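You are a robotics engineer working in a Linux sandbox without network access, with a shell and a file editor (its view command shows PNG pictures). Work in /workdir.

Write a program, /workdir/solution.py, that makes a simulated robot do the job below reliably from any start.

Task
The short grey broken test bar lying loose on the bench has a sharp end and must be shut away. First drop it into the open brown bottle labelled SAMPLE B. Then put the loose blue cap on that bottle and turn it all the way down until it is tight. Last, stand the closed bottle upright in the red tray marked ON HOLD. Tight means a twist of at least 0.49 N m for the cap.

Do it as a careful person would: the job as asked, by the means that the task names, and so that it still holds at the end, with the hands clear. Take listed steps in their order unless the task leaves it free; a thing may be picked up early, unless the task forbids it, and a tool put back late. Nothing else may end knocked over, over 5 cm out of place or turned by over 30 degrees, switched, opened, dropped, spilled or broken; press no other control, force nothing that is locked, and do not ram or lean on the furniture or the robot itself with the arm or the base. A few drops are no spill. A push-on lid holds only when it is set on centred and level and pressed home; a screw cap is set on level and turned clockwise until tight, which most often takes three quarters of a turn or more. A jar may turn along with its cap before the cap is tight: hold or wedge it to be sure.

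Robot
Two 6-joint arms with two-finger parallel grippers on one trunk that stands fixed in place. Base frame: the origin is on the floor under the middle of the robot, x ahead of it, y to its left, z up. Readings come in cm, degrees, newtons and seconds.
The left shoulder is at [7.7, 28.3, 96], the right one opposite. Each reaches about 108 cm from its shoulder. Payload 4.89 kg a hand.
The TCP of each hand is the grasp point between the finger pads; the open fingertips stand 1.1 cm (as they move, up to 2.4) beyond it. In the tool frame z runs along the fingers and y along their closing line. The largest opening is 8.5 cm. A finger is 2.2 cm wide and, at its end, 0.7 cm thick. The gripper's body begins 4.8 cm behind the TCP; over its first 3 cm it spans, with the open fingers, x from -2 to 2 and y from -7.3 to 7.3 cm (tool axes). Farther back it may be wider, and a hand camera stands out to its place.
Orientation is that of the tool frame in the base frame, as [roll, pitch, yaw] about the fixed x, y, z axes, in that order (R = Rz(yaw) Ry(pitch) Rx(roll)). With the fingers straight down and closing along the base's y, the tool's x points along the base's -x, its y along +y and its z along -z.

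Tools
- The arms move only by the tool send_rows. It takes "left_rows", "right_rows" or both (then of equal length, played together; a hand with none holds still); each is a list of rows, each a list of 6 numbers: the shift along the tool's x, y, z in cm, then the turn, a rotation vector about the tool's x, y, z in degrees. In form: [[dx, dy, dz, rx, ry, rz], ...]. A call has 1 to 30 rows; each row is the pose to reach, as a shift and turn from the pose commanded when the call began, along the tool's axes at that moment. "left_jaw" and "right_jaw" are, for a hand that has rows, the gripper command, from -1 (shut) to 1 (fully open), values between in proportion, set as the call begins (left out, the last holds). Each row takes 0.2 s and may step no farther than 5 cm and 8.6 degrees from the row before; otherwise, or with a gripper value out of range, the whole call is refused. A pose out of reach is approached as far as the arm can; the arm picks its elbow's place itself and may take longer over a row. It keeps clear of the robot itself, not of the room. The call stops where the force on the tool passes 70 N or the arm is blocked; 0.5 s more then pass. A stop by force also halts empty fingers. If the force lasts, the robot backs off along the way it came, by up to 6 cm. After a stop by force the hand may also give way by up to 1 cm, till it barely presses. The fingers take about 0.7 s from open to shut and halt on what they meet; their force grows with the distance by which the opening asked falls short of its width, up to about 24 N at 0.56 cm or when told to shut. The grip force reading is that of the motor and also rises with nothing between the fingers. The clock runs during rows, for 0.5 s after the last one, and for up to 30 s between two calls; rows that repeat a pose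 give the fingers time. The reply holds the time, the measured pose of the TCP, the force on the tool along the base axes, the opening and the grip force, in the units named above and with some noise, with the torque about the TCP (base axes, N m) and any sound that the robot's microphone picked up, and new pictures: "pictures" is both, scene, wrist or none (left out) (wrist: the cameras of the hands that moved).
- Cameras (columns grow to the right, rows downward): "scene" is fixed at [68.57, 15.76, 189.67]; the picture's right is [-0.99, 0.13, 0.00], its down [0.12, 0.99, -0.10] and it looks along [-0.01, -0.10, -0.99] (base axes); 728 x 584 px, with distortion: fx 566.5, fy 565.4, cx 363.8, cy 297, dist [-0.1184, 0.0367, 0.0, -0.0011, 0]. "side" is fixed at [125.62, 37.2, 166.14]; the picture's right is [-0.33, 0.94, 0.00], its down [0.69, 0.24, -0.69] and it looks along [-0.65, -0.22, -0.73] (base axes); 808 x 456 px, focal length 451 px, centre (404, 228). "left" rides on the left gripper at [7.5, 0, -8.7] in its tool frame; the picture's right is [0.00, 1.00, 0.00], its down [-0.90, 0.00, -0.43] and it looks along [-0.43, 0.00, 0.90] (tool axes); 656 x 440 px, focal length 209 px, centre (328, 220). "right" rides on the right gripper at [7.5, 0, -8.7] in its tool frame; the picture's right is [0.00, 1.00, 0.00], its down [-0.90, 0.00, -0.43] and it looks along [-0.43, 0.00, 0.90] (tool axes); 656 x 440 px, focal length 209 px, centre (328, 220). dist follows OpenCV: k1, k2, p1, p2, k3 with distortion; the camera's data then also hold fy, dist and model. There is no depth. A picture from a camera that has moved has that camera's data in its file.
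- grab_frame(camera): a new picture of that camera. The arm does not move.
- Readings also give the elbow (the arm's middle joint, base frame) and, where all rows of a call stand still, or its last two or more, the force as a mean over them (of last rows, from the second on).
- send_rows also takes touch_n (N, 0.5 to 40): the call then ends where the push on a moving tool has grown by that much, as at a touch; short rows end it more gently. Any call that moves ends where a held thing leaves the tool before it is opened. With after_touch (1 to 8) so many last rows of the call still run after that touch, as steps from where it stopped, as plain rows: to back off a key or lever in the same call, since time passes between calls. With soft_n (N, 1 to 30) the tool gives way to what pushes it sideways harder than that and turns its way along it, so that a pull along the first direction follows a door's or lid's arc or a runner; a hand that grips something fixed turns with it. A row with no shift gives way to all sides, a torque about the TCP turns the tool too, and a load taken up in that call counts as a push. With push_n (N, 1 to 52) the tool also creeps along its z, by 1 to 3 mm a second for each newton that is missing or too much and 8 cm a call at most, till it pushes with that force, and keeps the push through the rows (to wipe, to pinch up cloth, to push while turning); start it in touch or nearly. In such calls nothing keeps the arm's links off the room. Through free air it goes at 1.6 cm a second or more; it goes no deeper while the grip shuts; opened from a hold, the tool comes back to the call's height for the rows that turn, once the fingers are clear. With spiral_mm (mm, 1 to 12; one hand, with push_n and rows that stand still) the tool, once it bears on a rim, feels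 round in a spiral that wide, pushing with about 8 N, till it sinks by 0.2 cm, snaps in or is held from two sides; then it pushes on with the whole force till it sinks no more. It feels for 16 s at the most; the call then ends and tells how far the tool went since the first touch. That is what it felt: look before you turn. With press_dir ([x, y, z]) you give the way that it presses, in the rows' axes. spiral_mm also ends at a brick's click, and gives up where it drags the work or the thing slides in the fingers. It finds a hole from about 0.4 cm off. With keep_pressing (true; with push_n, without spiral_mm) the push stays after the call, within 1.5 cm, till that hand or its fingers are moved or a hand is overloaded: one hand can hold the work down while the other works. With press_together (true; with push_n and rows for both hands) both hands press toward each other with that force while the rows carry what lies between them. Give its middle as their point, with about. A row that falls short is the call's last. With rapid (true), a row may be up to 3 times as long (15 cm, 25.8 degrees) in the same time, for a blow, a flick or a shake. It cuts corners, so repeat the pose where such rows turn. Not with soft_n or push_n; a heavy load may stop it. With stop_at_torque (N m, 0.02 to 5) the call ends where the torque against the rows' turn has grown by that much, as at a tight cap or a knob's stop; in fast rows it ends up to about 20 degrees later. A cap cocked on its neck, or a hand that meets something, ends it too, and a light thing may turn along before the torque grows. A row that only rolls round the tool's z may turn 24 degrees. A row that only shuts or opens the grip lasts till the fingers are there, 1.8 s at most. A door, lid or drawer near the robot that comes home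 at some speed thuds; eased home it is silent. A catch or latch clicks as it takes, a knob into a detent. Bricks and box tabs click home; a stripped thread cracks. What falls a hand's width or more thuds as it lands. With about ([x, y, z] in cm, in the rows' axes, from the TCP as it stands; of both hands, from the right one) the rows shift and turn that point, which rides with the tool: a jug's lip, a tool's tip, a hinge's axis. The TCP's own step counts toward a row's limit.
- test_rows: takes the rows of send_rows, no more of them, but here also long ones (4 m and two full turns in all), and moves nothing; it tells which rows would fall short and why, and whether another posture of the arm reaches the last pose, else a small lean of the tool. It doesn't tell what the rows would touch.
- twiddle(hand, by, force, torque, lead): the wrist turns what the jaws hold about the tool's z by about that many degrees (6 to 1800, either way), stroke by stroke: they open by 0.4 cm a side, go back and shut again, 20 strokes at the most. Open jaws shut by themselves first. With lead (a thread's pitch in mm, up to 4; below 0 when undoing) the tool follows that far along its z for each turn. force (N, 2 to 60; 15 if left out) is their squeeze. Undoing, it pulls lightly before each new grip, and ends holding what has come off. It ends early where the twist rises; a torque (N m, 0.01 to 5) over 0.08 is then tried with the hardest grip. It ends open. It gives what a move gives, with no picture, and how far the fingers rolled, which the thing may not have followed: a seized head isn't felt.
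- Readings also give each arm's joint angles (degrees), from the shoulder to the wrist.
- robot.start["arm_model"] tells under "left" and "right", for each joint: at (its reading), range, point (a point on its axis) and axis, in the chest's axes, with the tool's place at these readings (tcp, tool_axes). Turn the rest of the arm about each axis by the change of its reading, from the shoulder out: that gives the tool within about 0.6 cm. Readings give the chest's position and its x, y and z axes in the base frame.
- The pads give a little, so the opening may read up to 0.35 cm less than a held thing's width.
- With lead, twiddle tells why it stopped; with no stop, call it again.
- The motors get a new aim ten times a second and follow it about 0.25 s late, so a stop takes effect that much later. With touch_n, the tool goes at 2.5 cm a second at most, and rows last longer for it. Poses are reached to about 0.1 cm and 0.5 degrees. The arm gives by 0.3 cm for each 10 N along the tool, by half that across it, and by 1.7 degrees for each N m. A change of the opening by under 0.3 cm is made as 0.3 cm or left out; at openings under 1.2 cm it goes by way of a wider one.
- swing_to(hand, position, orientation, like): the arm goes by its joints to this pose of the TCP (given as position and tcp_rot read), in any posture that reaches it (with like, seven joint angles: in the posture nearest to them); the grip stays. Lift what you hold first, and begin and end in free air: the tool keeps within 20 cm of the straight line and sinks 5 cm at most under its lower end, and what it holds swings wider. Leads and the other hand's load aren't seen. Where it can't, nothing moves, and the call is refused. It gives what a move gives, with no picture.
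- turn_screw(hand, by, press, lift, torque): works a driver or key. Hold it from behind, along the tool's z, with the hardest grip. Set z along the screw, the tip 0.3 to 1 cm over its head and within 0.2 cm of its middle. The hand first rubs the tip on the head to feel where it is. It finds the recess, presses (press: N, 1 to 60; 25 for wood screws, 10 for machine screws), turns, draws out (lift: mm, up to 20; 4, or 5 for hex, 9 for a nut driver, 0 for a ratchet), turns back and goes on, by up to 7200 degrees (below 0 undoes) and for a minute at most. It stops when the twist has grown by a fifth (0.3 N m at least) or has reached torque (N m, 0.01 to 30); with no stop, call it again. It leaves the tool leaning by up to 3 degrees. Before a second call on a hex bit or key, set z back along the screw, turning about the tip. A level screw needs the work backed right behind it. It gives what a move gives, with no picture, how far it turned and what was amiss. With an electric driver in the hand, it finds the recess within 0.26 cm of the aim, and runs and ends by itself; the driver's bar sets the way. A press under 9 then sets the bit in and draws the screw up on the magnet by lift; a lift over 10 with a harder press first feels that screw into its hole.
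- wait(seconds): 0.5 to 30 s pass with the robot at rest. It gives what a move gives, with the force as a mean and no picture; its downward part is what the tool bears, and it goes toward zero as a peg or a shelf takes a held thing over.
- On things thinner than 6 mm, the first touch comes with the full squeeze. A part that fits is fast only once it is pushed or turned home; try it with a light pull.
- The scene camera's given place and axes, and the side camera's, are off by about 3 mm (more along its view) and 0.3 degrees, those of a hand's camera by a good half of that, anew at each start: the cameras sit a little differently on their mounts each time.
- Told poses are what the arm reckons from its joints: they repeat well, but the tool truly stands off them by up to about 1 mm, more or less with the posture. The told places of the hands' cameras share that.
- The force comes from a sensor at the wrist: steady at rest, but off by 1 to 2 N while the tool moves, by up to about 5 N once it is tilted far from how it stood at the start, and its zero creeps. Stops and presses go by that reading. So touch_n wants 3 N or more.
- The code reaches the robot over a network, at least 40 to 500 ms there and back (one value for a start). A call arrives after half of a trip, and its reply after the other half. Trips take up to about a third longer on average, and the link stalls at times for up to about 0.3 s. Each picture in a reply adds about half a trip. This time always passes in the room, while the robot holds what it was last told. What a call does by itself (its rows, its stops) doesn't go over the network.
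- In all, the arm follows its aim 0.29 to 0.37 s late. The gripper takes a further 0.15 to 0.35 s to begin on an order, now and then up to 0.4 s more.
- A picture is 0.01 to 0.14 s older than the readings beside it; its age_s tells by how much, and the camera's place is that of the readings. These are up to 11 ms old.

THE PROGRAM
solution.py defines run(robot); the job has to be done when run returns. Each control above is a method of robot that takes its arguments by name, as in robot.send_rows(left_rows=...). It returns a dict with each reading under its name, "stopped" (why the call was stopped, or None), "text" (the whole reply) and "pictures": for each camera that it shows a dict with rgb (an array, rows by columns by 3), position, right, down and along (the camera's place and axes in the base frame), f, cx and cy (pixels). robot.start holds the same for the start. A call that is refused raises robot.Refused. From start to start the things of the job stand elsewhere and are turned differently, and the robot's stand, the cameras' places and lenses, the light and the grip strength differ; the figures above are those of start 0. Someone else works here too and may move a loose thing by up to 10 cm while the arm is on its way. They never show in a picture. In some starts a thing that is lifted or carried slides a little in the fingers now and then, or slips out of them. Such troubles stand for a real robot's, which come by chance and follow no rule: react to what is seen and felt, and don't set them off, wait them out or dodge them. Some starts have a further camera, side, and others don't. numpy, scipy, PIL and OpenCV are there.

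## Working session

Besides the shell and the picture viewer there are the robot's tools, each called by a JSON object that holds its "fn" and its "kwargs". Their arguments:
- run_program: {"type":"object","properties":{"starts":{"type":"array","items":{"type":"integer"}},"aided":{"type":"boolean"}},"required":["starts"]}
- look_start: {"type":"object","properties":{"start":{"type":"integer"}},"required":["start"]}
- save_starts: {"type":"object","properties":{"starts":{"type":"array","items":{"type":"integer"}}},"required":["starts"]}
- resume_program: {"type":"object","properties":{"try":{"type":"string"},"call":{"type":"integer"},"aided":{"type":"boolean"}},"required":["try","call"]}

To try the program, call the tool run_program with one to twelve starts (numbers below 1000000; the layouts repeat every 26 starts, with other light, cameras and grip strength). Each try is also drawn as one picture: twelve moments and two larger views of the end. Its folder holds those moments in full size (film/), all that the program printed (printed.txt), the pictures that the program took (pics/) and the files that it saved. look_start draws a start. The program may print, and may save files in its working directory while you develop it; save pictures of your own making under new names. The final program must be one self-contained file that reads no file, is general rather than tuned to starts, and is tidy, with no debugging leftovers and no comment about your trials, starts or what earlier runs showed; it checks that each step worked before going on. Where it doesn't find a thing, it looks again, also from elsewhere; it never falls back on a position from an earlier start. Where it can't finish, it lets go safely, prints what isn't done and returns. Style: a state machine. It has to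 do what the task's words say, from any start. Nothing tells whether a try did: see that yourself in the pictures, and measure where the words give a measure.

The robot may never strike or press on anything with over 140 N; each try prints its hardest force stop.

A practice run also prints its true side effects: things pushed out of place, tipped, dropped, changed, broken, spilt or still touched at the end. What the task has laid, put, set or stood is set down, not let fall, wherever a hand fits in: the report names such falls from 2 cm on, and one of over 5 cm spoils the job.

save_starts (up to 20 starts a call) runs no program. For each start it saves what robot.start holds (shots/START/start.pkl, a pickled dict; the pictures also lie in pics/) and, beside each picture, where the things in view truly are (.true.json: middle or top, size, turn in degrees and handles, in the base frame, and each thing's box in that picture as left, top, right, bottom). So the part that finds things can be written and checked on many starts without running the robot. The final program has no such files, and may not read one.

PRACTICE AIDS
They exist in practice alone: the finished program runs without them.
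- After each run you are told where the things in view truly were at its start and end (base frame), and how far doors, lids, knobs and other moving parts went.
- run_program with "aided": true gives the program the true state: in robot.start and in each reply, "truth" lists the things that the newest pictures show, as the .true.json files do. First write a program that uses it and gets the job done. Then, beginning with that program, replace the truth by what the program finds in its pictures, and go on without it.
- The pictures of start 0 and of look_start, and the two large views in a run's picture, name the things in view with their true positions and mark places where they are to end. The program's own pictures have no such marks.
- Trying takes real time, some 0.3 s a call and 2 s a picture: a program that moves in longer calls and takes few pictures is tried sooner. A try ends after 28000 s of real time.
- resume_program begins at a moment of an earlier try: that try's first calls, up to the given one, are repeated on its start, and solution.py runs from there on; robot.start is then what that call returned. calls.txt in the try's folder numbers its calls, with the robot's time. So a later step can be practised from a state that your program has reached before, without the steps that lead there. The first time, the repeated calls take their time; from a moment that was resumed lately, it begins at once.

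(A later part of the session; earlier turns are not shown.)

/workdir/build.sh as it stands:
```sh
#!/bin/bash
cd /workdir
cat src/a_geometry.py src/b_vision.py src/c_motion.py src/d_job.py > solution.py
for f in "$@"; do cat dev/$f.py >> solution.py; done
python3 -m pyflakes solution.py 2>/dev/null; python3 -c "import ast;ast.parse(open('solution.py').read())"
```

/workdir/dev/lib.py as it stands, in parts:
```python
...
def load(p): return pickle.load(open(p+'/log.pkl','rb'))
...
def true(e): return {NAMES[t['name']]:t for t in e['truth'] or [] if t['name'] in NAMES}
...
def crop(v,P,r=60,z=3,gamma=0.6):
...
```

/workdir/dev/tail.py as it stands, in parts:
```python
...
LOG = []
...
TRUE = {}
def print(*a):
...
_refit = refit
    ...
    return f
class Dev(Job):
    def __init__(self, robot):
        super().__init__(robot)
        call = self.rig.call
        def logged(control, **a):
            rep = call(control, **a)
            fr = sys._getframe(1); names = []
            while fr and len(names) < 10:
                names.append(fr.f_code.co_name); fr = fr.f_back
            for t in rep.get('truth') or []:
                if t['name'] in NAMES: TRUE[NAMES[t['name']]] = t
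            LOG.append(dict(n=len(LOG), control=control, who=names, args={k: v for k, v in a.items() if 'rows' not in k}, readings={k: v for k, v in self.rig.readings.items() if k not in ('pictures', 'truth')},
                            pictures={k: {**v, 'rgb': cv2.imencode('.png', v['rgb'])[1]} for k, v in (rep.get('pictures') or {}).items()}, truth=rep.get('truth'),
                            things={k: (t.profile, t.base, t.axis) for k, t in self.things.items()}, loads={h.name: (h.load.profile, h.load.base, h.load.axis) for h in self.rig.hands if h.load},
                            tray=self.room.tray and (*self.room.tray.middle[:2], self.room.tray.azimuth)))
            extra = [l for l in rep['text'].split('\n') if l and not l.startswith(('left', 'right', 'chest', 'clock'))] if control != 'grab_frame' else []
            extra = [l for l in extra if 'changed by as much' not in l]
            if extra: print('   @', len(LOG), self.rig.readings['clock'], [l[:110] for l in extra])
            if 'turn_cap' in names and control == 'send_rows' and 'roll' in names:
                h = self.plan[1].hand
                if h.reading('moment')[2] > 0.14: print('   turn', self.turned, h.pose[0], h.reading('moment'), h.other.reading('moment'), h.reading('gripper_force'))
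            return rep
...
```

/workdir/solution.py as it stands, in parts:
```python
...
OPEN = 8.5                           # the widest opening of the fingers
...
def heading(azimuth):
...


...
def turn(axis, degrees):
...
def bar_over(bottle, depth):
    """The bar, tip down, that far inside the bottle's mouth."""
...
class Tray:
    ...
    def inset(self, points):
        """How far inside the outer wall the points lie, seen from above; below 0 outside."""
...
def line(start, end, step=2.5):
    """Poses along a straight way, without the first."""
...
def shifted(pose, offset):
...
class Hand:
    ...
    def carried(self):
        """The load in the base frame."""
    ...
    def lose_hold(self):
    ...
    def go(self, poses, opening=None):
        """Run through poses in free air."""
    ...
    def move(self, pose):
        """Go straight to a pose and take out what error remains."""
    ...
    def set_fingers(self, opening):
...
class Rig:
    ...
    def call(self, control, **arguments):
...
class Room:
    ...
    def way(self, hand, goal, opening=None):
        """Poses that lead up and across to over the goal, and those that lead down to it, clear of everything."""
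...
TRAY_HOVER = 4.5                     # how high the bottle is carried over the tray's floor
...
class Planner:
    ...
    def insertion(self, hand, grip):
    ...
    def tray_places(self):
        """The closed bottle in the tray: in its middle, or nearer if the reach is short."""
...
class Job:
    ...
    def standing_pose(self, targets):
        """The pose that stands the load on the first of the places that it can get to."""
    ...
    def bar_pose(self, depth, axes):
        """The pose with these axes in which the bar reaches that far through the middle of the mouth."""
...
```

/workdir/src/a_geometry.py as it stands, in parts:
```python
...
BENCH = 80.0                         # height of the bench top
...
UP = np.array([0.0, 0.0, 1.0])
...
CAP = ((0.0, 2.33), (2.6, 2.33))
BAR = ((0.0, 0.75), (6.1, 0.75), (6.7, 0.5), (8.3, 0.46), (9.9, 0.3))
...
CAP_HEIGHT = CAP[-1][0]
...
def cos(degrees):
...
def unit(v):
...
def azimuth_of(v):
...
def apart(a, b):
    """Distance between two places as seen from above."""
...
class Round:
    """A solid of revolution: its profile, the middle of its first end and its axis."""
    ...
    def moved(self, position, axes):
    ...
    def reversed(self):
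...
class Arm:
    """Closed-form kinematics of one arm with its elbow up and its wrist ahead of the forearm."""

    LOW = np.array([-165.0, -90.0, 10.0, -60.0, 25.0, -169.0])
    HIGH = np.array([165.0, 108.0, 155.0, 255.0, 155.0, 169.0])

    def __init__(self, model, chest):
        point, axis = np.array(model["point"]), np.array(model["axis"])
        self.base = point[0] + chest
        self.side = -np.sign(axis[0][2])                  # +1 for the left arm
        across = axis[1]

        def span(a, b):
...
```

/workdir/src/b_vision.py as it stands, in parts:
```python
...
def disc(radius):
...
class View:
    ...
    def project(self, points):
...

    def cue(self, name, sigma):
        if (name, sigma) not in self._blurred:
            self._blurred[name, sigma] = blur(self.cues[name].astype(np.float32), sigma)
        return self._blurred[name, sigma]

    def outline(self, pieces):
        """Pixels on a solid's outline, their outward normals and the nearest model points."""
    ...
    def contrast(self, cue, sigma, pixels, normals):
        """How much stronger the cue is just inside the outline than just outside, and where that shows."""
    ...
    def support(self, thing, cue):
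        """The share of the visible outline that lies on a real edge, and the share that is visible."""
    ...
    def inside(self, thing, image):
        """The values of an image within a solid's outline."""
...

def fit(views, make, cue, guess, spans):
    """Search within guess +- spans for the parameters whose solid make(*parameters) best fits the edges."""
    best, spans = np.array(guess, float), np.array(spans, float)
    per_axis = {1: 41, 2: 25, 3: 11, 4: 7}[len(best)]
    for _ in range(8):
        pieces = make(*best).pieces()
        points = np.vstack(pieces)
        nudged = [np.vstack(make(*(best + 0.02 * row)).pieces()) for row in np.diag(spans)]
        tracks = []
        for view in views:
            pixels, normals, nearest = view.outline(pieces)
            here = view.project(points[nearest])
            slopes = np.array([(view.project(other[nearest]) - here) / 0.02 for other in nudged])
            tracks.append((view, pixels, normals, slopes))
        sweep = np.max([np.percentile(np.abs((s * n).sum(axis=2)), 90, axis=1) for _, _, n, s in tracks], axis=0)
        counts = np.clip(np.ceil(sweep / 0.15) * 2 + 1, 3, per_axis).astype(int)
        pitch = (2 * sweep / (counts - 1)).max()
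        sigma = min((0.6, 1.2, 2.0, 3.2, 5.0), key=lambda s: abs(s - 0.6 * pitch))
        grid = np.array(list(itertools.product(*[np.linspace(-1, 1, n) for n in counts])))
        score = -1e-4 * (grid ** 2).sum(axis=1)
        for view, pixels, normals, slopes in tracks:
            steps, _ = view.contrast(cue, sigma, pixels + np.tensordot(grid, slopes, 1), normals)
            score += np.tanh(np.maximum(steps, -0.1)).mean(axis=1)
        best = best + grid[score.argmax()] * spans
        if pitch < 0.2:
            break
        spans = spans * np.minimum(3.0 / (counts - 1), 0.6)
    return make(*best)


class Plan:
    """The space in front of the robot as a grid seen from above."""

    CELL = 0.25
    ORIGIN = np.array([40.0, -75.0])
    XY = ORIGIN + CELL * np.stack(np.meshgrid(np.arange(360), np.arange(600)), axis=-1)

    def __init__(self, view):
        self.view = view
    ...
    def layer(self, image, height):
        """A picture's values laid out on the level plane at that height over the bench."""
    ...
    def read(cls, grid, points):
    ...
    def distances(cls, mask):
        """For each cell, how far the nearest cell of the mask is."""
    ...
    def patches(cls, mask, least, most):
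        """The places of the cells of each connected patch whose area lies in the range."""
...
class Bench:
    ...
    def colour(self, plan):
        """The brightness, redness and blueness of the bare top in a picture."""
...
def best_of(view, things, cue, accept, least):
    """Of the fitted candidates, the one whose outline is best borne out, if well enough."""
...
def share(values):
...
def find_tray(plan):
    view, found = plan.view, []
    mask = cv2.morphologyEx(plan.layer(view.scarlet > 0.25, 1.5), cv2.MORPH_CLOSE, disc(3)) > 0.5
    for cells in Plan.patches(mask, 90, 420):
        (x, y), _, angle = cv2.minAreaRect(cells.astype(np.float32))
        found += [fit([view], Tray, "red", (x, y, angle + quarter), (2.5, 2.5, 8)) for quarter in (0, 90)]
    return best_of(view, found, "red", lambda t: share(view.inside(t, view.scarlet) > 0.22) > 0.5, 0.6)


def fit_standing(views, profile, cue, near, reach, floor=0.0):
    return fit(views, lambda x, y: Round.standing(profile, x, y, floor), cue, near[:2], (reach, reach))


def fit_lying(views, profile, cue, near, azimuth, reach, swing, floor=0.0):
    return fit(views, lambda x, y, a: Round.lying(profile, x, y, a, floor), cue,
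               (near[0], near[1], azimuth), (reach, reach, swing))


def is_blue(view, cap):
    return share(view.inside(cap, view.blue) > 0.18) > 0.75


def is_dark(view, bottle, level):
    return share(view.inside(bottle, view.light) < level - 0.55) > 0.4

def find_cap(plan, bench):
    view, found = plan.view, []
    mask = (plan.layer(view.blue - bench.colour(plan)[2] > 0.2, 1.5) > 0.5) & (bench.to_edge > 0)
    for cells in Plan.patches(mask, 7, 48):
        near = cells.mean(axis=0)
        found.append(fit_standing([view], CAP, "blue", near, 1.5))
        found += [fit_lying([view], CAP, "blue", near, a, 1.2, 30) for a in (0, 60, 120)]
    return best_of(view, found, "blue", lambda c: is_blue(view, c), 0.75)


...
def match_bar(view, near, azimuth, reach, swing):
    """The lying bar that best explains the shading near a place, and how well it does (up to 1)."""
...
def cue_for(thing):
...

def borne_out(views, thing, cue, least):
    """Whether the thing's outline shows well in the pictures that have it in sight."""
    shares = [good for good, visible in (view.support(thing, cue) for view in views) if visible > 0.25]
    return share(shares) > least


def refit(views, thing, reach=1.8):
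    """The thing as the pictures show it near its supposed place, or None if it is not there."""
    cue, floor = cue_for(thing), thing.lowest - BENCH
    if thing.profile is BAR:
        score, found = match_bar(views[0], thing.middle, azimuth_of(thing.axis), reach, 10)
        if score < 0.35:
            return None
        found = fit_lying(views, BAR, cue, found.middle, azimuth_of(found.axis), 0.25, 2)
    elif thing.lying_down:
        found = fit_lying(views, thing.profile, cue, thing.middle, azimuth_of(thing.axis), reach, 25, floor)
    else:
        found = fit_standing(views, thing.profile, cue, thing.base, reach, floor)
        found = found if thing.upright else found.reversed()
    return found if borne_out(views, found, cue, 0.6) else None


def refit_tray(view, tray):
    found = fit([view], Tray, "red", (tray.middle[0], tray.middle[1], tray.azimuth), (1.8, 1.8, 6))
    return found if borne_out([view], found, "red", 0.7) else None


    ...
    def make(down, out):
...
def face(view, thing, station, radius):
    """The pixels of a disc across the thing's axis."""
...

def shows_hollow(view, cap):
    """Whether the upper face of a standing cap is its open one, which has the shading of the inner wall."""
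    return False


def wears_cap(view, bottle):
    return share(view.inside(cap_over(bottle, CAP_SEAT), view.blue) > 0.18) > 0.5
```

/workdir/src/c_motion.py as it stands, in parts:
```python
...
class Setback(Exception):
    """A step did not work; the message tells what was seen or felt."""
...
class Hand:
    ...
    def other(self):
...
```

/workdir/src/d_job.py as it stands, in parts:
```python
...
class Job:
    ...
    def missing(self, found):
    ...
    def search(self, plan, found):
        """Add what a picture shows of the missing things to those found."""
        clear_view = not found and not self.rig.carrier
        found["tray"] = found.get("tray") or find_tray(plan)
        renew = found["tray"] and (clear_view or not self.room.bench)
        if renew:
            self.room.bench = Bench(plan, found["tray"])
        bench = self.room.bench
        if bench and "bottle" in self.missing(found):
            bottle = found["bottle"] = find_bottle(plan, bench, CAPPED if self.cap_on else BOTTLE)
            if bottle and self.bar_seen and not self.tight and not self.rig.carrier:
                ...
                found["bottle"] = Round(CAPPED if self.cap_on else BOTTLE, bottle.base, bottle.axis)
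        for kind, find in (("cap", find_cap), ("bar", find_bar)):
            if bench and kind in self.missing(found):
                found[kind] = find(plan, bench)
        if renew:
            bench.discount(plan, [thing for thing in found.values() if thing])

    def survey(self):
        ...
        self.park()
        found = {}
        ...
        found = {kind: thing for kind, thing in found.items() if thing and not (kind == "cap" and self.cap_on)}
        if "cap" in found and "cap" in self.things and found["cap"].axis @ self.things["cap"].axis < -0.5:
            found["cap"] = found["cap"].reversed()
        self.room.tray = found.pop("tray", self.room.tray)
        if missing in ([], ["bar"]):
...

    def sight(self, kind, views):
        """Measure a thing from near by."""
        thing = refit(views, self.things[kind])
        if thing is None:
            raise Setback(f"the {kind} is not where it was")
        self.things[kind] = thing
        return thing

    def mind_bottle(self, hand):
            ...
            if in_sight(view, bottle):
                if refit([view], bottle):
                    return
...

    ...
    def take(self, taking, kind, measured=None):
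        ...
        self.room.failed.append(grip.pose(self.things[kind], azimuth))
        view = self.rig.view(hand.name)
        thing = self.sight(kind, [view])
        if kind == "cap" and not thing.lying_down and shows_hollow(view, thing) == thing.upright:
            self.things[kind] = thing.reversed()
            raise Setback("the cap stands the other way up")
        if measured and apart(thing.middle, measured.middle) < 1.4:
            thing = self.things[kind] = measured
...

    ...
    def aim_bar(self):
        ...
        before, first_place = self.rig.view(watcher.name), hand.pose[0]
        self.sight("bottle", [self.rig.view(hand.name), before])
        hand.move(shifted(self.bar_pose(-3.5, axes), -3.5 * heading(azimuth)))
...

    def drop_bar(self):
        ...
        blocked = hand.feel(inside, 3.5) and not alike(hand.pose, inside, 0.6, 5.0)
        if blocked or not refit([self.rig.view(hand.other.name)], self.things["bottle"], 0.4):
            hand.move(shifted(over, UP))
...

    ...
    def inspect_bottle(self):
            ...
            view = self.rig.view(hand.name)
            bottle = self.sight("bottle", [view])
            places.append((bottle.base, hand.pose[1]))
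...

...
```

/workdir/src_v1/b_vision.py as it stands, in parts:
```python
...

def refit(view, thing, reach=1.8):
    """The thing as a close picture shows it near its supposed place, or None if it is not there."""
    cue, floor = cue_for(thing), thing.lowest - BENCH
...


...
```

View /workdir/v/a.png

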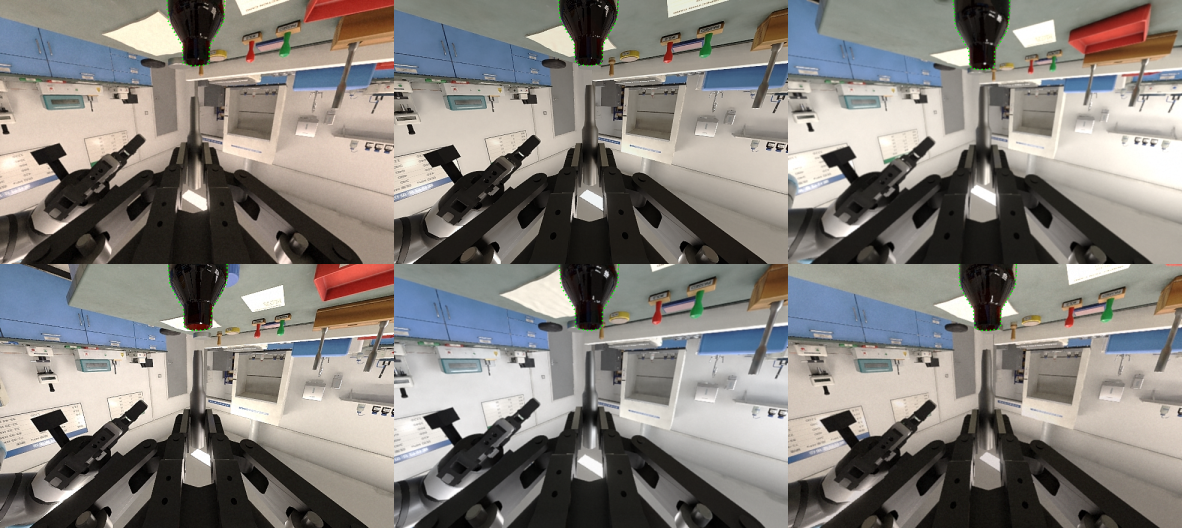

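```bash
cd /workdir && cat dev/exp.py | head -30; python3 - <<'E'
import re
def sub(f,a,b):
    s=open(f).read(); assert s.count(a)==1,(f,a,s.count(a)); open(f,'w').write(s.replace(a,b))
sub('src/a_geometry.py','-60.0, 25.0, -169.0','-60.0, 30.0, -169.0')
sub('src/a_geometry.py','255.0, 155.0, 169.0','255.0, 135.0, 169.0')
V='src/b_vision.py'
sub(V,'''    def cue(self, name, sigma):''','''    def cover(self, thing):
        """Mark the pixels that a thing covers."""
        self.free[cv2.dilate(self.mask(thing), disc(2)) > 0] = 0.0

    def cue(self, name, sigma):''')
sub(V,'''def find_cap(plan, bench):
    view, found = plan.view, []
    mask = (plan.layer(view.blue - bench.colour(plan)[2] > 0.2, 1.5) > 0.5) & (bench.to_edge > 0)
    for cells in Plan.patches(mask, 7, 48):
        near = cells.mean(axis=0)
        found.append(fit_standing([view], CAP, "blue", near, 1.5))
        found += [fit_lying([view], CAP, "blue", near, a, 1.2, 30) for a in (0, 60, 120)]
    return best_of(view, found, "blue", lambda c: is_blue(view, c), 0.75)
''','''def fit_cap(view, places, reach):
    """The cap near one of the places, standing or on its side."""
    def accept(cap):
        return share(view.inside(cap, view.blue) > 0.18) > 0.75

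    standing = [fit_standing([view], CAP, "blue", near, reach) for near in places]
    lying = (fit_lying([view], CAP, "blue", near, a, reach, 30) for near in places for a in (0, 60, 120))
    return best_of(view, standing, "blue", accept, 0.95) or best_of(view, [*standing, *lying], "blue", accept, 0.75)


def find_cap(plan, bench):
    mask = (plan.layer(plan.view.blue - bench.colour(plan)[2] > 0.2, 1.5) > 0.5) & (bench.to_edge > 0)
    return fit_cap(plan.view, [cells.mean(axis=0) for cells in Plan.patches(mask, 7, 48)], 1.5)
''')
sub(V,'''def is_blue(view, cap):
    return share(view.inside(cap, view.blue) > 0.18) > 0.75


''','')
s=open(V).read()
a=s.index('def borne_out'); b=s.index('def refit_tray')
s=s[:a]+'''def borne_out(view, thing, cue, least):
    good, visible = view.support(thing, cue)
    return good > least and visible > 0.25


def refit(view, thing, reach=1.8):
    """The thing as a picture shows it near its supposed place, or None if it is not there."""
    cue, floor = cue_for(thing), thing.lowest - BENCH
    if thing.profile is CAP:
        found = fit_cap(view, [thing.middle], reach)
        return found and right_way_round(view, found if found.axis @ thing.axis > -0.1 else found.reversed())
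    if thing.profile is BAR:
        score, found = match_bar(view, thing.middle, azimuth_of(thing.axis), reach, 10)
        if score < 0.35:
            return None
        found = fit_lying([view], BAR, cue, found.middle, azimuth_of(found.axis), 0.25, 2)
    elif thing.lying_down:
        found = fit_lying([view], thing.profile, cue, thing.middle, azimuth_of(thing.axis), reach, 25, floor)
    else:
        found = fit_standing([view], thing.profile, cue, thing.base, reach, floor)
    return found if borne_out(view, found, cue, 0.6) else None


def triangulate(views, bottle):
    """The standing bottle from the bearings under which it shows; they are truer than the distances."""
    weights, total = np.zeros((2, 2)), np.zeros(2)
    for view in views:
        found = refit(view, bottle)
        if found:
            bearing = unit((found.base - view.position)[:2])
            weight = np.eye(2) - 0.95 * np.outer(bearing, bearing)
            weights, total = weights + weight, total + weight @ found.base[:2]
    return Round(bottle.profile, [*np.linalg.solve(weights, total), bottle.base[2]], UP) if weights.any() else None


'''+s[b:]
s=s.replace('borne_out([view], ','borne_out(view, ')
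# one view everywhere
s=s.replace('fit([view], ','fit(view, ').replace('fit_standing([view], ','fit_standing(view, ').replace('fit_lying([view], ','fit_lying(view, ')
s=s.replace('def fit_standing(views,','def fit_standing(view,').replace('def fit_lying(views,','def fit_lying(view,').replace('return fit(views,','return fit(view,')
a=s.index('def fit(views'); b=s.index('class Plan')
s=s[:a]+'''def fit(view, make, cue, guess, spans):
    """Search within guess +- spans for the parameters whose solid make(*parameters) best fits the edges."""
    best, spans = np.array(guess, float), np.array(spans, float)
    per_axis = {2: 25, 3: 11}[len(best)]
    for _ in range(8):
        pieces = make(*best).pieces()
        pixels, normals, nearest = view.outline(pieces)
        here = view.project(np.vstack(pieces)[nearest])
        nudged = [np.vstack(make(*(best + 0.02 * row)).pieces()) for row in np.diag(spans)]
        slopes = np.array([(view.project(points[nearest]) - here) / 0.02 for points in nudged])
        sweep = np.percentile(np.abs((slopes * normals).sum(axis=2)), 90, axis=1)
        counts = np.clip(np.ceil(sweep / 0.15) * 2 + 1, 3, per_axis).astype(int)
        pitch = (2 * sweep / (counts - 1)).max()
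        sigma = min((0.6, 1.2, 2.0, 3.2, 5.0), key=lambda s: abs(s - 0.6 * pitch))
        grid = np.array(list(itertools.product(*[np.linspace(-1, 1, n) for n in counts])))
        steps, _ = view.contrast(cue, sigma, pixels + np.tensordot(grid, slopes, 1), normals)
        score = np.tanh(np.maximum(steps, -0.1)).mean(axis=1) - 1e-4 * (grid ** 2).sum(axis=1)
        best = best + grid[score.argmax()] * spans
        if pitch < 0.2:
            break
        spans = spans * np.minimum(3.0 / (counts - 1), 0.6)
    return make(*best)


'''+s[b:]
a=s.index('def shows_hollow'); b=s.index('def wears_cap')
s=s[:a]+'''def right_way_round(view, cap):
    """The cap with its open end where the picture shows it: the closed face is even, the hollow is shaded."""
    facing = unit(view.position - cap.middle) @ cap.axis
    shades = view.light[face(view, cap, CAP_HEIGHT * (facing > 0), 1.8)]
    if abs(facing) < 0.35 or len(shades) < 60:
        return cap
    hollow = np.ptp(np.percentile(shades, [8, 92])) > 0.25
    return cap.reversed() if hollow == (facing > 0) else cap


'''+s[b:]
open(V,'w').write(s)
J='src/d_job.py'
sub(J,'''    def sight(self, kind, views):
        """Measure a thing from near by."""
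        thing = refit(views, self.things[kind])
        if thing is None:
            raise Setback(f"the {kind} is not where it was")
        self.things[kind] = thing
        return thing
''','''    def note(self, kind, thing):
        """Take over what a look from near by has shown."""
        if thing is None:
            raise Setback(f"the {kind} is not where it was")
        former, self.things[kind] = self.things[kind], thing
        if thing.axis @ former.axis < cos(35):
            raise Setback(f"the {kind} lies another way than it seemed from afar")
        return thing
''')
sub(J,'if refit([view], bottle):','if refit(view, bottle):')
sub(J,'''        view = self.rig.view(hand.name)
        thing = self.sight(kind, [view])
        if kind == "cap" and not thing.lying_down and shows_hollow(view, thing) == thing.upright:
            self.things[kind] = thing.reversed()
            raise Setback("the cap stands the other way up")
''','''        thing = self.note(kind, refit(self.rig.view(hand.name), self.things[kind]))
''')
sub(J,'self.sight("bottle", [self.rig.view(hand.name), before])','self.note("bottle", triangulate([self.rig.view(hand.name), before], self.things["bottle"]))')
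sub(J,'refit([self.rig.view(hand.other.name)], self','refit(self.rig.view(hand.other.name), self')
sub(J,'bottle = self.sight("bottle", [view])','bottle = self.note("bottle", refit(view, self.things["bottle"]))')
sub(J,'''        if "cap" in found and "cap" in self.things and found["cap"].axis @ self.things["cap"].axis < -0.5:
            found["cap"] = found["cap"].reversed()
''','''        cap, known = found.get("cap"), self.things.get("cap")
        if cap and known and apart(cap.middle, known.middle) < 2.0:      # its posture shows better from near by
            found["cap"] = known.moved((cap.middle - known.middle) * [1, 1, 0], np.eye(3))
''')
sub(J,'''        for kind, find in (("cap", find_cap), ("bar", find_bar)):
            if bench and kind in self.missing(found):
                found[kind] = find(plan, bench)
''','''        if found.get("bottle"):
            plan.view.cover(found["bottle"])
        for kind, find in (("cap", find_cap), ("bar", find_bar)):
            if bench and kind in self.missing(found):
                found[kind] = find(plan, bench)
''')
T='dev/tail.py'
sub(T,'''def refit(views, thing, reach=1.8):
    f = _refit(views, thing, reach)''','''def refit(view, thing, reach=1.8):
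    f = _refit(view, thing, reach); views = [view]''')
sub(T,"if l and not l.startswith(('left', 'right', 'chest', 'clock'))]","if l and not l.startswith(('left_', 'right_', 'chest', 'clock')) and 'joints allow' not in l]")
sub(T,"class Dev(Job):",'''_rwr = right_way_round
def right_way_round(view, cap):
    facing = unit(view.position - cap.middle) @ cap.axis
    shades = view.light[face(view, cap, CAP_HEIGHT * (facing > 0), 1.8)]
    f = _rwr(view, cap); t = TRUE.get('cap')
    print('   hollow', len(LOG), 'facing %.2f' % facing, len(shades), len(shades) and np.ptp(np.percentile(shades, [8, 92])).round(2), 'axis', f.axis, 'true tilt', t and t.get('tilt'))
    return f
class Dev(Job):''')
E
grep -n "views" src/*.py | head -20; ./build.sh tail; for a in 0 7 14 20; do (python3 dev/t_plan.py $a $((a==20?26:(a==14?20:a+7))) | cut -c1-260 > /tmp/p$a.txt &) ; done; sleep 75; cat /tmp/p0.txt /tmp/p7.txt /tmp/p14.txt /tmp/p20.txt | sed 's/az -*[0-9]* q \[[^]]*\]//' | cut -c1-200
```

```text
np.set_printoptions(precision=2, suppress=True, linewidth=200)
def run(robot):
    robot.start['arm_model']=ARM
    robot.start['pictures']={'scene':0}
    rig=Rig(robot); h=rig.right
    rig.call('wait',seconds=0.5)
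    def tr(tag):
        rep=rig.call('wait',seconds=0.5)
        for t in rep['truth']:
            if t['name']=='cap': print(tag,t['centre'],'tilt',t['tilt'],'tcp',h.pose[0],round(h.opening,2),h.reading('contact_force'),h.reading('moment'))
    rig.call('grab_frame',camera='right')
    p0,R0=h.pose; p0=np.array([69.76,6.40,p0[2]])
    for tilt in (8,):
        R=R0@turn([0,1,0],tilt); c=p0+R0[:,2]*2.0
        P=(c-R[:,2]*2.0,R)
        h.move(P)
        t=h.feel(shifted(P,-UP*4.4),5.0); tr(f'tilt {tilt} touched {t}')
        rep=rig.call('send_rows',right_rows=[[0.]*6]*3,push_n=8,spiral_mm=8); print([l for l in rep['text'].split('\n') if l and not l.startswith(('left','right','chest','clock'))]); tr('spiral')
        for k in range(12):
            ax=h.pose[1].T@-UP
            h.send([np.r_[0,0,0,ax*6*j] for j in range(1,5)],push_n=8,about=[0,0,2.0],press_dir=ax.tolist()); print('   turn',h.pose[0],h.reading('moment'),h.opening)
            if k%3==2: tr('..')
            if h.reading('moment')[2]>0.5: break
        h.set_fingers(6.4); tr('open')
        h.move((np.r_[p0[:2],94.4],R0@turn(UP,200))); h.set_fingers(0); tr('regrip')
        for k in range(4):
            h.send([[0,0,0,0,0,6*j] for j in range(1,5)],push_n=8); print('   turn',h.pose[0],h.reading('moment'),h.opening)
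src/b_vision.py:394:def triangulate(views, bottle):
src/b_vision.py:397:    for view in views:
src/d_job.py:201:    def views(self):
src/d_job.py:244:        for view in self.views():
src/d_job.py:557:        views = [view for view in map(self.rig.view, self.rig.fixed_cameras) if in_sight(view, tray)]
src/d_job.py:558:        for view in views:
src/d_job.py:560:        if views and not any(refit_tray(view, tray) for view in views):
0 bot [68.1 13.7] | TAKE_B (l, 100, -16)  W (105, 11) | INSPEC [(l, 65, -25), (r, 0, 174)] | TAKE_B [(l, 55, -25), [93.0, 14.0]] 0s
1 bot [67.2 25.7] | REARRA [(l, 55, -15), [70.0, 6.0]] | TAKE_B (l, 100, -16)  W (105, 11) | INSPEC [(l, 65, -29), (r, 0, 173)] | TAKE_B [(l, 55, -29), [105.0, 14.0]] 0s
2 bot [68.8 13.4] | TAKE_B (l, 112, -20)  W (105, 11) | INSPEC [(l, 65, -25), (r, 0, 170)] | TAKE_B [(l, 55, -25), [92.0, 7.0]] 0s
3 bot [79.4  7.7] | TAKE_B (l, 100, -16)  W (105, 11) | INSPEC [(r, 65, 4), (l, 0, 132)] | TAKE_B [(l, 55, -25), [99.0, 12.0]] 0s
4 bot [64.5  5.9] | TAKE_B (l, 100, -20)  W (105, 11) | INSPEC [(l, 65, -32), (r, 0, 170)] | TAKE_B [(l, 55, -32), [96.0, 11.0]] 0s
5 bot [88.5 -4. ] | TAKE_B (l, 100, -16)  W (105, 11) | REARRA [(r, 55, 40), [70.0, 6.0]] | INSPEC [(l, 65, -29), (r, 0, 174)] | TAKE_B [(l, 55, -29), [102.0, 16.0]] 0s
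6 bot [74.6  3.7] | TAKE_B (l, 100, -16)  W (105, 11) | INSPEC [(l, 65, -29), (r, 0, 144)] | TAKE_B [(l, 55, -29), [102.0, 18.0]] 0s
7 bot [71.9  1.8] | TAKE_B (l, 100, -23)  W (105, 11) | INSPEC [(l, 65, -31), (r, 0, 167)] | TAKE_B [(l, 55, -31), [102.0, 5.0]] 0s
8 bot [64.  -6.3] | TAKE_B (l, 100, -20)  W (105, 11) | INSPEC [(l, 65, -40), (r, 0, 171)] | TAKE_B [(r, 55, 32), [91.0, 6.0]] 0s
9 bot [70.9  8.5] | TAKE_B (l, 100, -16)  W (105, 11) | INSPEC [(l, 65, -27), (r, 0, 174)] | TAKE_B [(l, 55, -27), [99.0, 13.0]] 0s
10 bot [66.8  0.8] | TAKE_B (l, 100, -16)  W (105, 11) | INSPEC [(l, 65, -34), (r, 0, 174)] | TAKE_B [(l, 55, -34), [91.0, 12.0]] 0s
11 bot [72.2 -9.8] | TAKE_B (l, 100, -18)  W (105, 11) | INSPEC [(l, 65, -38), (r, 0, 140)] | TAKE_B [(r, 55, 26), [100.0, 10.0]] 0s
12 bot [85.3 -1.8] | TAKE_B (l, 100, -16)  W (105, 11) | REARRA [(r, 55, 42), [70.0, 6.0]] | INSPEC [(l, 65, -29), (r, 0, 174)] | TAKE_B [(l, 55, -29), [91.0, 18.0]] 0s
13 bot [ 65.8 -10.6] | TAKE_B (l, 100, -20)  W (105, 11) | INSPEC [(l, 65, -41), (r, 0, 140)] | TAKE_B [(r, 55, 28), [91.0, 10.0]] 0s
14 bot [ 85.6 -17.8] | TAKE_B (l, 100, -24)  W (105, 11) | REARRA [(r, 55, 17), [73.0, 0.0]] | INSPEC [(l, 65, -32), (r, 0, 166)] | TAKE_B [(r, 55, 32), [104.0, 2.0]] 1s
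15 bot [ 67.8 -16.8] | TAKE_B (l, 100, -20)  W (105, 11) | INSPEC [(l, 65, -44), (r, 0, 171)] | TAKE_B [(r, 55, 22), [100.0, 7.0]] 0s
16 bot [ 84.9 -18. ] | TAKE_B (l, 100, -19)  W (105, 11) | REARRA [(r, 55, 17), [76.0, 3.0]] | INSPEC [(l, 65, -29), (r, 0, 169)] | TAKE_B [(l, 55, -29), [97.0, 11.0]] 0s
17 bot [68.2 -1.4] | TAKE_B (l, 100, -16)  W (105, 11) | INSPEC [(r, 65, 18), (l, 0, 132)] | TAKE_B [(l, 55, -35), [105.0, 15.0]] 0s
18 bot [64.7 -7.3] | TAKE_B (l, 100, -20)  W (105, 11) | INSPEC [(l, 65, -40), (r, 0, 170)] | TAKE_B [(r, 55, 31), [92.0, 12.0]] 0s
19 bot [ 86.3 -20.8] | TAKE_B (l, 100, -24)  W (105, 11) | REARRA [(r, 55, 15), [73.0, 0.0]] | INSPEC [(l, 65, -32), (r, 0, 167)] | TAKE_B [(l, 55, -32), [104.0, 6.0]] 1s
20 bot [ 77.1 -17.4] | TAKE_B (l, 100, -20)  W (105, 11) | REARRA [(r, 55, 19), [73.0, 3.0]] | INSPEC [(l, 65, -30), (r, 0, 171)] | TAKE_B [(l, 55, -30), [99.0, 11.0]] 1s
21 bot [72.2  9.6] | TAKE_B (l, 100, -15)  W (105, 11) | INSPEC [(l, 65, -26), (r, 0, 173)] | TAKE_B [(l, 55, -26), [100.0, 12.0]] 0s
22 bot [ 91.2 -17.3] | TAKE_B (l, 100, -23)  W (105, 11) | REARRA [(r, 55, 16), [73.0, 0.0]] | INSPEC [(l, 65, -32), (r, 0, 165)] | TAKE_B [(l, 55, -32), [95.0, -2.0]] 1s
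23 bot [ 73.3 -13. ] | TAKE_B (l, 100, -16)  W (105, 11) | INSPEC [(r, 65, 38), (l, 0, 101)] | TAKE_B [(r, 55, 23), [94.0, 18.0]] 0s
24 bot [77.3  9.8] | TAKE_B (l, 100, -15)  W (105, 11) | REARRA [(l, 55, -24), [76.0, -18.0]] | INSPEC [(l, 65, -41), (r, 0, 173)] | TAKE_B [(l, 55, -41), [100.0, 14.0]] 0s
25 bot [69.2 18.5] | REARRA [(l, 55, -20), [73.0, 30.0]] | TAKE_B (l, 100, -24)  W (105, 11) | REARRA [(l, 55, -10), [73.0, 0.0]] | INSPEC [(l, 65, -32), (r, 0, 166)] | TAKE_B [(l, 55, -32), [96.0, 5.
```

```bash
cd /workdir && cat > dev/fault.py <<'E'

# ---- fault injection
import os
class Faulty(Dev):
    def __init__(self, robot):
        super().__init__(robot)
        self.rng = np.random.default_rng(int(abs(sum(robot.start['left_position']) + sum(robot.start['right_position'])) * 100))
        self.fired = set()
        if SKIP_BAR:
            self.bar_in = self.bar_dropped = True
            globals()['shows_bar_inside'] = lambda *a: True
        if 'nofixed' in FAULTS: self.rig.fixed_cameras = []
    def once(self, name):
        if name in FAULTS and name not in self.fired:
            self.fired.add(name); print('! FAULT', name); return True
    def drop(self, hand):
        hand.grip = None; load = hand.load; hand.load = None
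        hand.set_fingers(OPEN); self.rig.call('wait', seconds=2.0)
        self.rig.call('grab_frame', camera='scene')
        t = TRUE.get(load.kind); print('! landed', t and (t['centre'], t.get('tilt')))
        hand.lose_hold()
    def set_cap(self):
        hand = self.rig.carrier
        if self.once('cap'):
            h, tilt = self.rng.uniform(5, 12), self.rng.uniform(40, 70)
            p, R = hand.pose
            hand.move((p + UP * h, R))
            ax = heading(azimuth_of(p - hand.arm.base) - 90)
            hand.move((p + UP * h, turn(ax, tilt) @ R))
            print('! height', round(h), 'tilt', round(tilt)); self.drop(hand)
        if self.once('capflat'):
            p, R = hand.pose; b = self.things['bottle'].base; f = self.rng.uniform(0, 1)
            hand.move((np.r_[p[:2], BENCH + 18], R)); hand.move((np.r_[p[:2] * (1 - f) + b[:2] * f, BENCH + 18], R))
            print('! off bottle', round(apart(hand.pose[0], b), 1)); self.drop(hand)
        if self.once('capover'):
            p, R = hand.pose
            hand.move((p + UP * 8, R)); ax = heading(azimuth_of(p - hand.arm.base) - 90)
            hand.move((p + UP * 8, turn(ax, 100) @ R)); self.drop(hand)
        return super().set_cap()
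    def aim_bar(self):
        hand = self.rig.carrier
        if self.once('bar'):
            azimuth = self.planner.insertion(hand, hand.grip)[1]
            axes = hand.grip.pose(bar_over(self.things["bottle"], 0), azimuth)[1]
            over, down = self.room.way(hand, shifted(self.bar_pose(-3.5, axes), -7.0 * heading(azimuth)))
            poses = over + down; f = self.rng.uniform(0.15, 1.0); hand.go(poses[:max(1, int(f * len(poses)))])
            print('! at', hand.carried.middle, hand.carried.axis); self.drop(hand)
        return super().aim_bar()
    def store_bottle(self):
        hand = self.rig.carrier
        if self.once('topple'):
            p, R = hand.pose; hand.move((p + UP * 3, R))
            ax = heading(azimuth_of(R[:, 2]) + self.rng.choice([0, 180, 30, 150]))
            hand.move((p + UP * 3, turn(ax, 40) @ R)); self.drop(hand)
        if self.once('wall'):
            goal = self.standing_pose(self.planner.tray_places())
            over, down = self.room.way(hand, shifted(goal, UP * TRAY_HOVER))
            ins = self.rng.uniform(-2.5, 2.5)
            poses = []
            for pose in over:
                poses += line(poses[-1] if poses else hand.pose, pose, 0.5)
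            poses = [q for q in poses if self.room.tray.inset(hand.load.moved(*q).base) < ins]
            hand.go(poses[::4] + poses[-1:]); print('! inset', round(ins, 1)); self.drop(hand)
        return super().store_bottle()
JOB = Faulty
E
cat > fb.sh <<'E'
#!/bin/bash
# fb.sh SKIP_BAR fault...
cd /workdir; ./build.sh tail fault; skip=$1; shift
echo "SKIP_BAR = $skip; FAULTS = '$*'.split()" >> solution.py
E
chmod +x fb.sh; ./fb.sh True cap
```

```text
(no output)
```

{"fn": "run_program", "kwargs": {"starts": [3,6,9,21], "aided": true}}

```text
start 3: the program ran to its end; ended at 85 s after 31 calls; force stops 0; side effects: none; picture: runs/017_start3/film.png
truly, at the start (base frame, cm): pulled bar half middle [75.0, 22.0, 80.8], turned 90.0 degrees; lab bottle middle [79.0, 7.6, 86.8], turned 7.0 degrees; red hold tray middle [99.2, 12.4, 81.5], turned -26.0 degrees
truly, at the end (base frame, cm): pulled bar half middle [75.0, 22.0, 80.8], turned 90.0 degrees; lab bottle middle [79.0, 7.6, 86.8], turned 7.0 degrees; red hold tray middle [99.2, 12.4, 81.5], turned -26.0 degrees; cap middle [70.0, -17.9, 81.3], turned 80.0 degrees; inspection card middle [98.0, -3.0, 80.0], turned -94.0 degrees; cotton rag middle [101.2, -35.2, 80.3], its own corners [[91.8, -22.4, 80.3], [88.3, -43.9, 80.3], [109.9, -47.6, 80.3], [113.5, -26.1, 80.4]], 100% lying open; third gauging bench drawer middle [77.0, 39.0, 66.5], slid to 0.0 (shut 0.0, open 38.0); green accepted tray middle [95.0, 38.0, 81.5], turned -89.0 degrees
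truly, parts that move: fourth gauging bench top drawer slides from 0 (shut) to 380 (open) mm: 0 at the start, 0 to 0 on the way, 0 at the end; third gauging bench drawer slides from 0 (shut) to 380 (open) mm: 0 at the start, 0 to 0 on the way, 0 at the end
23 ! FAULT cap
25 Setback in set_cap: the left arm did not get through: it fell short.
27 Setback in survey: there is no clear way for the right hand.
27 Setback in survey: there is no clear way for the right hand.
27 Setback in survey: there is no clear way for the right hand.
27 Setback in survey: there is no clear way for the right hand.
27 Setback in survey: there is no clear way for the right hand.
27 Setback in survey: there is no clear way for the right hand.
27 Setback in survey: there is no clear way for the right hand.
27 Setback in survey: there is no clear way for the right hand.
27 Setback in survey: there is no clear way for the right hand.
27 Setback in survey: there is no clear way for the right hand.
27 Setback in survey: there is no clear way for the right hand.
27 Setback in survey: there is no clear way for the right hand.
27 Setback in survey: there is no clear way for the right hand.
27 Setback in survey: there is no clear way for the right hand.
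27 Setback in survey: there is no clear way for the right hand.
27 Setback in survey: there is no clear way for the right hand.
27 Setback in survey: there is no clear way for the right hand.
31 Setback in park: there is no clear way for the right hand.
31 Not done: turn the cap tight.
31 Not done: stand the bottle in the red tray.

start 6: the program ran to its end; ended at 266 s after 116 calls; force stops 0; side effects: none; picture: runs/017_start6/film.png
truly, at the start (base frame, cm): pulled bar half middle [75.0, 22.0, 80.8], turned 90.0 degrees; lab bottle middle [74.4, 3.4, 86.8], turned 8.0 degrees; red hold tray middle [102.4, 17.7, 81.5], turned 163.0 degrees
truly, at the end (base frame, cm): pulled bar half middle [75.0, 22.0, 80.8], turned 90.0 degrees; lab bottle middle [101.8, 18.1, 87.2], turned 25.0 degrees; red hold tray middle [102.4, 17.7, 81.5], turned 163.0 degrees
truly, parts that move: fourth gauging bench top drawer slides from 0 (shut) to 380 (open) mm: 0 at the start, 0 to 0 on the way, 0 at the end; fourth gauging bench middle drawer slides from 0 (shut) to 380 (open) mm: 0 at the start, 0 to 0 on the way, 0 at the end
25 ! FAULT cap
27 ! height 8 tilt 51
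30 ! landed ([81.7, -5.1, 81.3], 0)
30 Setback in set_cap: the right hand lost what it held.

start 9: the program ran to its end; ended at 624 s after 276 calls; force stops 0; side effects: none; picture: runs/017_start9/film.png
truly, at the start (base frame, cm): pulled bar half middle [75.0, 22.0, 80.8], turned 90.0 degrees; lab bottle middle [71.0, 7.9, 86.8], turned 80.0 degrees; red hold tray middle [98.8, 12.2, 81.5], turned 164.0 degrees; cap middle [77.0, -5.0, 81.3], turned 90.0 degrees
truly, at the end (base frame, cm): pulled bar half middle [75.0, 22.0, 80.8], turned 90.0 degrees; lab bottle middle [72.7, 12.2, 86.8], turned 77.0 degrees; red hold tray middle [98.8, 12.2, 81.5], turned 163.0 degrees
truly, parts that move: third gauging bench drawer slides from 0 (shut) to 380 (open) mm: 0 at the start, 0 to 0 on the way, 0 at the end; fourth gauging bench top drawer slides from 0 (shut) to 380 (open) mm: 0 at the start, 0 to 0 on the way, 0 at the end; fourth gauging bench middle drawer slides from 0 (shut) to 380 (open) mm: 0 at the start, 0 to 0 on the way, 0 at the end
25 ! FAULT cap
27 ! height 11 tilt 55
30 ! landed ([82.4, 4.1, 81.3], 180)
30 Setback in set_cap: the right hand lost what it held.
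53 Setback in take_cap: the cap lies another way than it seemed from afar.
79 Setback in rearrange: the bottle is not where it was.
276 Not done: turn the cap tight.
276 Not done: stand the bottle in the red tray.

start 21: the program ran to its end; ended at 526 s after 240 calls; force stops 0; side effects: none; picture: runs/017_start21/film.png
truly, at the start (base frame, cm): pulled bar half middle [80.0, 22.0, 80.8], turned 90.0 degrees; lab bottle middle [72.6, 9.9, 86.8], turned 9.0 degrees; red hold tray middle [100.7, 12.5, 81.5], turned -47.0 degrees
truly, at the end (base frame, cm): pulled bar half middle [80.0, 22.0, 80.8], turned 90.0 degrees; lab bottle middle [99.8, 12.5, 87.2], turned 25.0 degrees; red hold tray middle [100.7, 12.5, 81.5], turned -47.0 degrees
truly, parts that move: third gauging bench drawer slides from 0 (shut) to 380 (open) mm: 0 at the start, 0 to 0 on the way, 0 at the end; fourth gauging bench top drawer slides from 0 (shut) to 380 (open) mm: 0 at the start, 0 to 0 on the way, 0 at the end; fourth gauging bench middle drawer slides from 0 (shut) to 380 (open) mm: 0 at the start, 0 to 0 on the way, 0 at the end
6 Setback in inspect_bottle: the bottle is not where it was.
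30 ! FAULT cap
32 ! height 6 tilt 70
35 ! landed ([85.9, -0.8, 81.3], 0)
35 Setback in set_cap: the right hand lost what it held.
74 Setback in take_cap: the cap lies another way than it seemed from afar.
127 Setback in take_cap: the cap lies another way than it seemed from afar.
```

```bash
cd /workdir; sed -n '/FAULT/,+8p' runs/017_start3/dev.txt | cut -c1-200; echo ==9; grep -E "hollow|plan|Setback|cap err|GIVE" runs/017_start9/dev.txt | cut -c1-150 | head -40; echo ==21;  grep -E "hollow|plan|Setback|cap err|FAILED" runs/017_start21/dev.txt | cut -c1-150; echo ==6; grep hollow runs/017_start6/dev.txt
python3 - <<'E'
from dev.lib import *
ims=[]
for s in (9,21,6):
    L=load(f'runs/017_start{s}')
    for i,e in enumerate(L):
        if e['control']=='grab_frame' and e['who'][1]=='take' and 'cap' in true(e):
            t=true(e)['cap']; c=np.array(t['centre'])
            if np.linalg.norm(pose(e,list(e['pictures'])[0])[0]-c)<9.5 and len(ims)<18:
                im=crop(view(e),c,r=65,z=1.6,gamma=1); cv2.putText(im,f"{s}:{i} t{t['tilt']}",(2,14),0,0.5,(0,0,255),1); ims.append(im)
while len(ims)%6: ims.append(ims[0]*0)
cv2.imwrite('v/a.png',np.vstack([np.hstack(ims[i:i+6]) for i in range(0,len(ims),6)]))
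E
```

```text
! FAULT cap
   @ 25 67.8 ['left hand out of reach, approached as far as the arm can: row 5 (row 5: the arm would meet the other arm; shor']
Setback in set_cap: the left arm did not get through: it fell short.
RECOVER
   @ 27 73.0 ['right hand out of reach, approached as far as the arm can: row 6 (row 6: the arm would meet the other arm; sho']
SURVEY
Setback in survey: there is no clear way for the right hand.
RECOVER
SURVEY
==9
   plan [('left', 65, 5.6, -27), ('right', 0, 1.3, 174)]
   hollow 21 facing 0.90 1674 0.15 axis [0. 0. 1.] true tilt 0
   refit 21 take cap err [-0.18 -0.19  0.  ] was [-0.12  0.6   0.  ] [array([1., 1.])]
Setback in set_cap: the right hand lost what it held.
   plan [('right', 65, 5.6, 38), ('left', 0, 1.3, 139)]
   hollow 53 facing 0.91 1766 0.54 axis [-0. -0. -1.] true tilt 180
   refit 53 take cap err [-0.01  0.01  0.  ] was [0.01 0.79 0.  ] [array([1., 1.])]
Setback in take_cap: the cap lies another way than it seemed from afar.
   plan [('right', 135, 1.3, 77), ([82.0, -3.0, 82.3], [1.0, 0.0, 0.0])]
   hollow 64 facing -0.96 1756 1.0 axis [-0. -0. -1.] true tilt 180
   refit 64 take cap err [-0.13 -0.21  0.  ] was [0.   0.78 0.  ] [array([1., 1.])]
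   plan [('left', 55, 7.0, -27), ([76.0, 15.0, 86.8], [0.0, 0.0, 1.0])]
Setback in rearrange: the bottle is not where it was.
   plan [('left', 55, 7.0, -23), ([70.0, 3.0, 86.8], [0.0, 0.0, 1.0])]
   plan [('left', 55, 7.0, -31), ([73.0, 12.0, 86.8], [0.0, 0.0, 1.0])]
   plan [('left', 55, 7.0, -24), ([70.0, 3.0, 86.8], [0.0, 0.0, 1.0])]
   plan [('left', 55, 7.0, -31), ([73.0, 12.0, 86.8], [0.0, 0.0, 1.0])]
   plan [('left', 55, 7.0, -24), ([70.0, 3.0, 86.8], [0.0, 0.0, 1.0])]
   plan [('left', 55, 7.0, -31), ([73.0, 12.0, 86.8], [0.0, 0.0, 1.0])]
   plan [('left', 55, 7.0, -24), ([70.0, 3.0, 86.8], [0.0, 0.0, 1.0])]
   plan [('left', 55, 7.0, -31), ([73.0, 12.0, 86.8], [0.0, 0.0, 1.0])]
   plan [('left', 55, 7.0, -24), ([70.0, 3.0, 86.8], [0.0, 0.0, 1.0])]
   plan [('left', 55, 7.0, -31), ([73.0, 12.0, 86.8], [0.0, 0.0, 1.0])]
   plan [('left', 55, 7.0, -24), ([70.0, 3.0, 86.8], [0.0, 0.0, 1.0])]
   plan [('left', 55, 7.0, -31), ([73.0, 12.0, 86.8], [0.0, 0.0, 1.0])]
   plan [('left', 55, 7.0, -24), ([70.0, 3.0, 86.8], [0.0, 0.0, 1.0])]
   plan [('left', 55, 7.0, -31), ([73.0, 12.0, 86.8], [0.0, 0.0, 1.0])]
GIVE_UP
==21
   plan [('left', 65, 5.6, -26), ('right', 0, 1.3, 173)]
   refit 6 inspect_bottle bottle err FAILED was [-1.51  9.19  0.  ] [array([0.01, 1.  ])]
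Setback in inspect_bottle: the bottle is not where it was.
   plan [('left', 65, 5.6, -32), ('right', 0, 1.3, 113)]
   hollow 26 facing 0.90 1671 0.23 axis [0. 0. 1.] true tilt 0
   refit 26 take cap err [-0.13 -0.11  0.  ] was [-0.42 -0.25  0.  ] [array([1., 1.])]
Setback in set_cap: the right hand lost what it held.
   plan [('right', 0, 1.3, 175), ([73.0, 15.0, 81.3], [0.0, 0.0, 1.0])]
   hollow 46 facing 0.90 1710 0.2 axis [0. 0. 1.] true tilt 0
   refit 46 take cap err [-0.12 -0.04  0.  ] was [-0.33 -0.26  0.  ] [array([1., 1.])]
   plan [('right', 65, 5.6, 32), ('left', 0, 1.3, 145)]
   hollow 74 facing 0.90 1654 0.31 axis [-0. -0. -1.] true tilt 0
   refit 74 take cap err [ 0.16 -0.07  0.  ] was [-0.25 -0.27  0.  ] [array([1., 1.])]
Setback in take_cap: the cap lies another way than it seemed from afar.
   plan [('left', 135, 1.3, -22), ([88.0, -3.0, 82.3], [-0.0, -1.0, 0.0])]
   hollow 84 facing -0.33 430 0.04 axis [-0. -0. -1.] true tilt 0
   refit 84 take cap err [ 0.07 -0.02  0.  ] was [-0.27 -0.28  0.  ] [array([1., 1.])]
   plan [('right', 45, 1.3, 25), ([73.0, 15.0, 81.3], [0.0, 0.0, 1.0])]
   hollow 99 facing 0.34 466 0.24 axis [ 0. -1. -0.] true tilt 90
   refit 99 take cap err [-0.21  0.01 -0.07] was [-0.47 -0.2  -0.07] [array([1., 1.])]
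   plan [('right', 65, 5.6, 32), ('left', 0, 1.3, 114)]
   hollow 127 facing 0.89 1637 0.77 axis [-0. -0. -1.] true tilt 180
   refit 127 take cap err [ 0.12 -0.05  0.  ] was [-0.28 -0.28  0.  ] [array([1., 1.])]
Setback in take_cap: the cap lies another way than it seemed from afar.
   plan [('left', 135, 1.3, -22), ([88.0, -3.0, 82.3], [-0.0, -1.0, 0.0])]
   hollow 137 facing -0.32 443 0.6 axis [-0. -0. -1.] true tilt 180
   refit 137 take cap err [0.08 0.02 0.  ] was [-0.29 -0.27  0.  ] [array([1., 1.])]
   plan [('right', 45, 1.3, 25), ([73.0, 15.0, 81.3], [0.0, 0.0, 1.0])]
   hollow 152 facing 0.35 465 0.13 axis [ 0. -1. -0.] true tilt 90
   refit 152 take cap err [-0.19 -0.03 -0.07] was [-0.46 -0.26 -0.07] [array([1., 1.])]
   plan [('right', 65, 5.6, 32), ('left', 0, 1.3, 85)]
   hollow 179 facing 0.89 1645 0.1 axis [0. 0. 1.] true tilt 0
   refit 179 take cap err [ 0.07 -0.1   0.  ] was [-0.27 -0.22 -0.  ] [array([1., 1.])]
   plan [('left', 55, 7.0, -32), ([100.4, 12.2, 87.5], [0.0, 0.0, 1.0])]
   plan [('left', 55, 7.0, -32), ([100.4, 12.2, 87.5], [0.0, 0.0, 1.0])]
==6
   hollow 21 facing 0.90 1662 0.19 axis [0. 0. 1.] true tilt 0
   hollow 54 facing 0.90 1663 0.14 axis [0. 0. 1.] true tilt 0
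```

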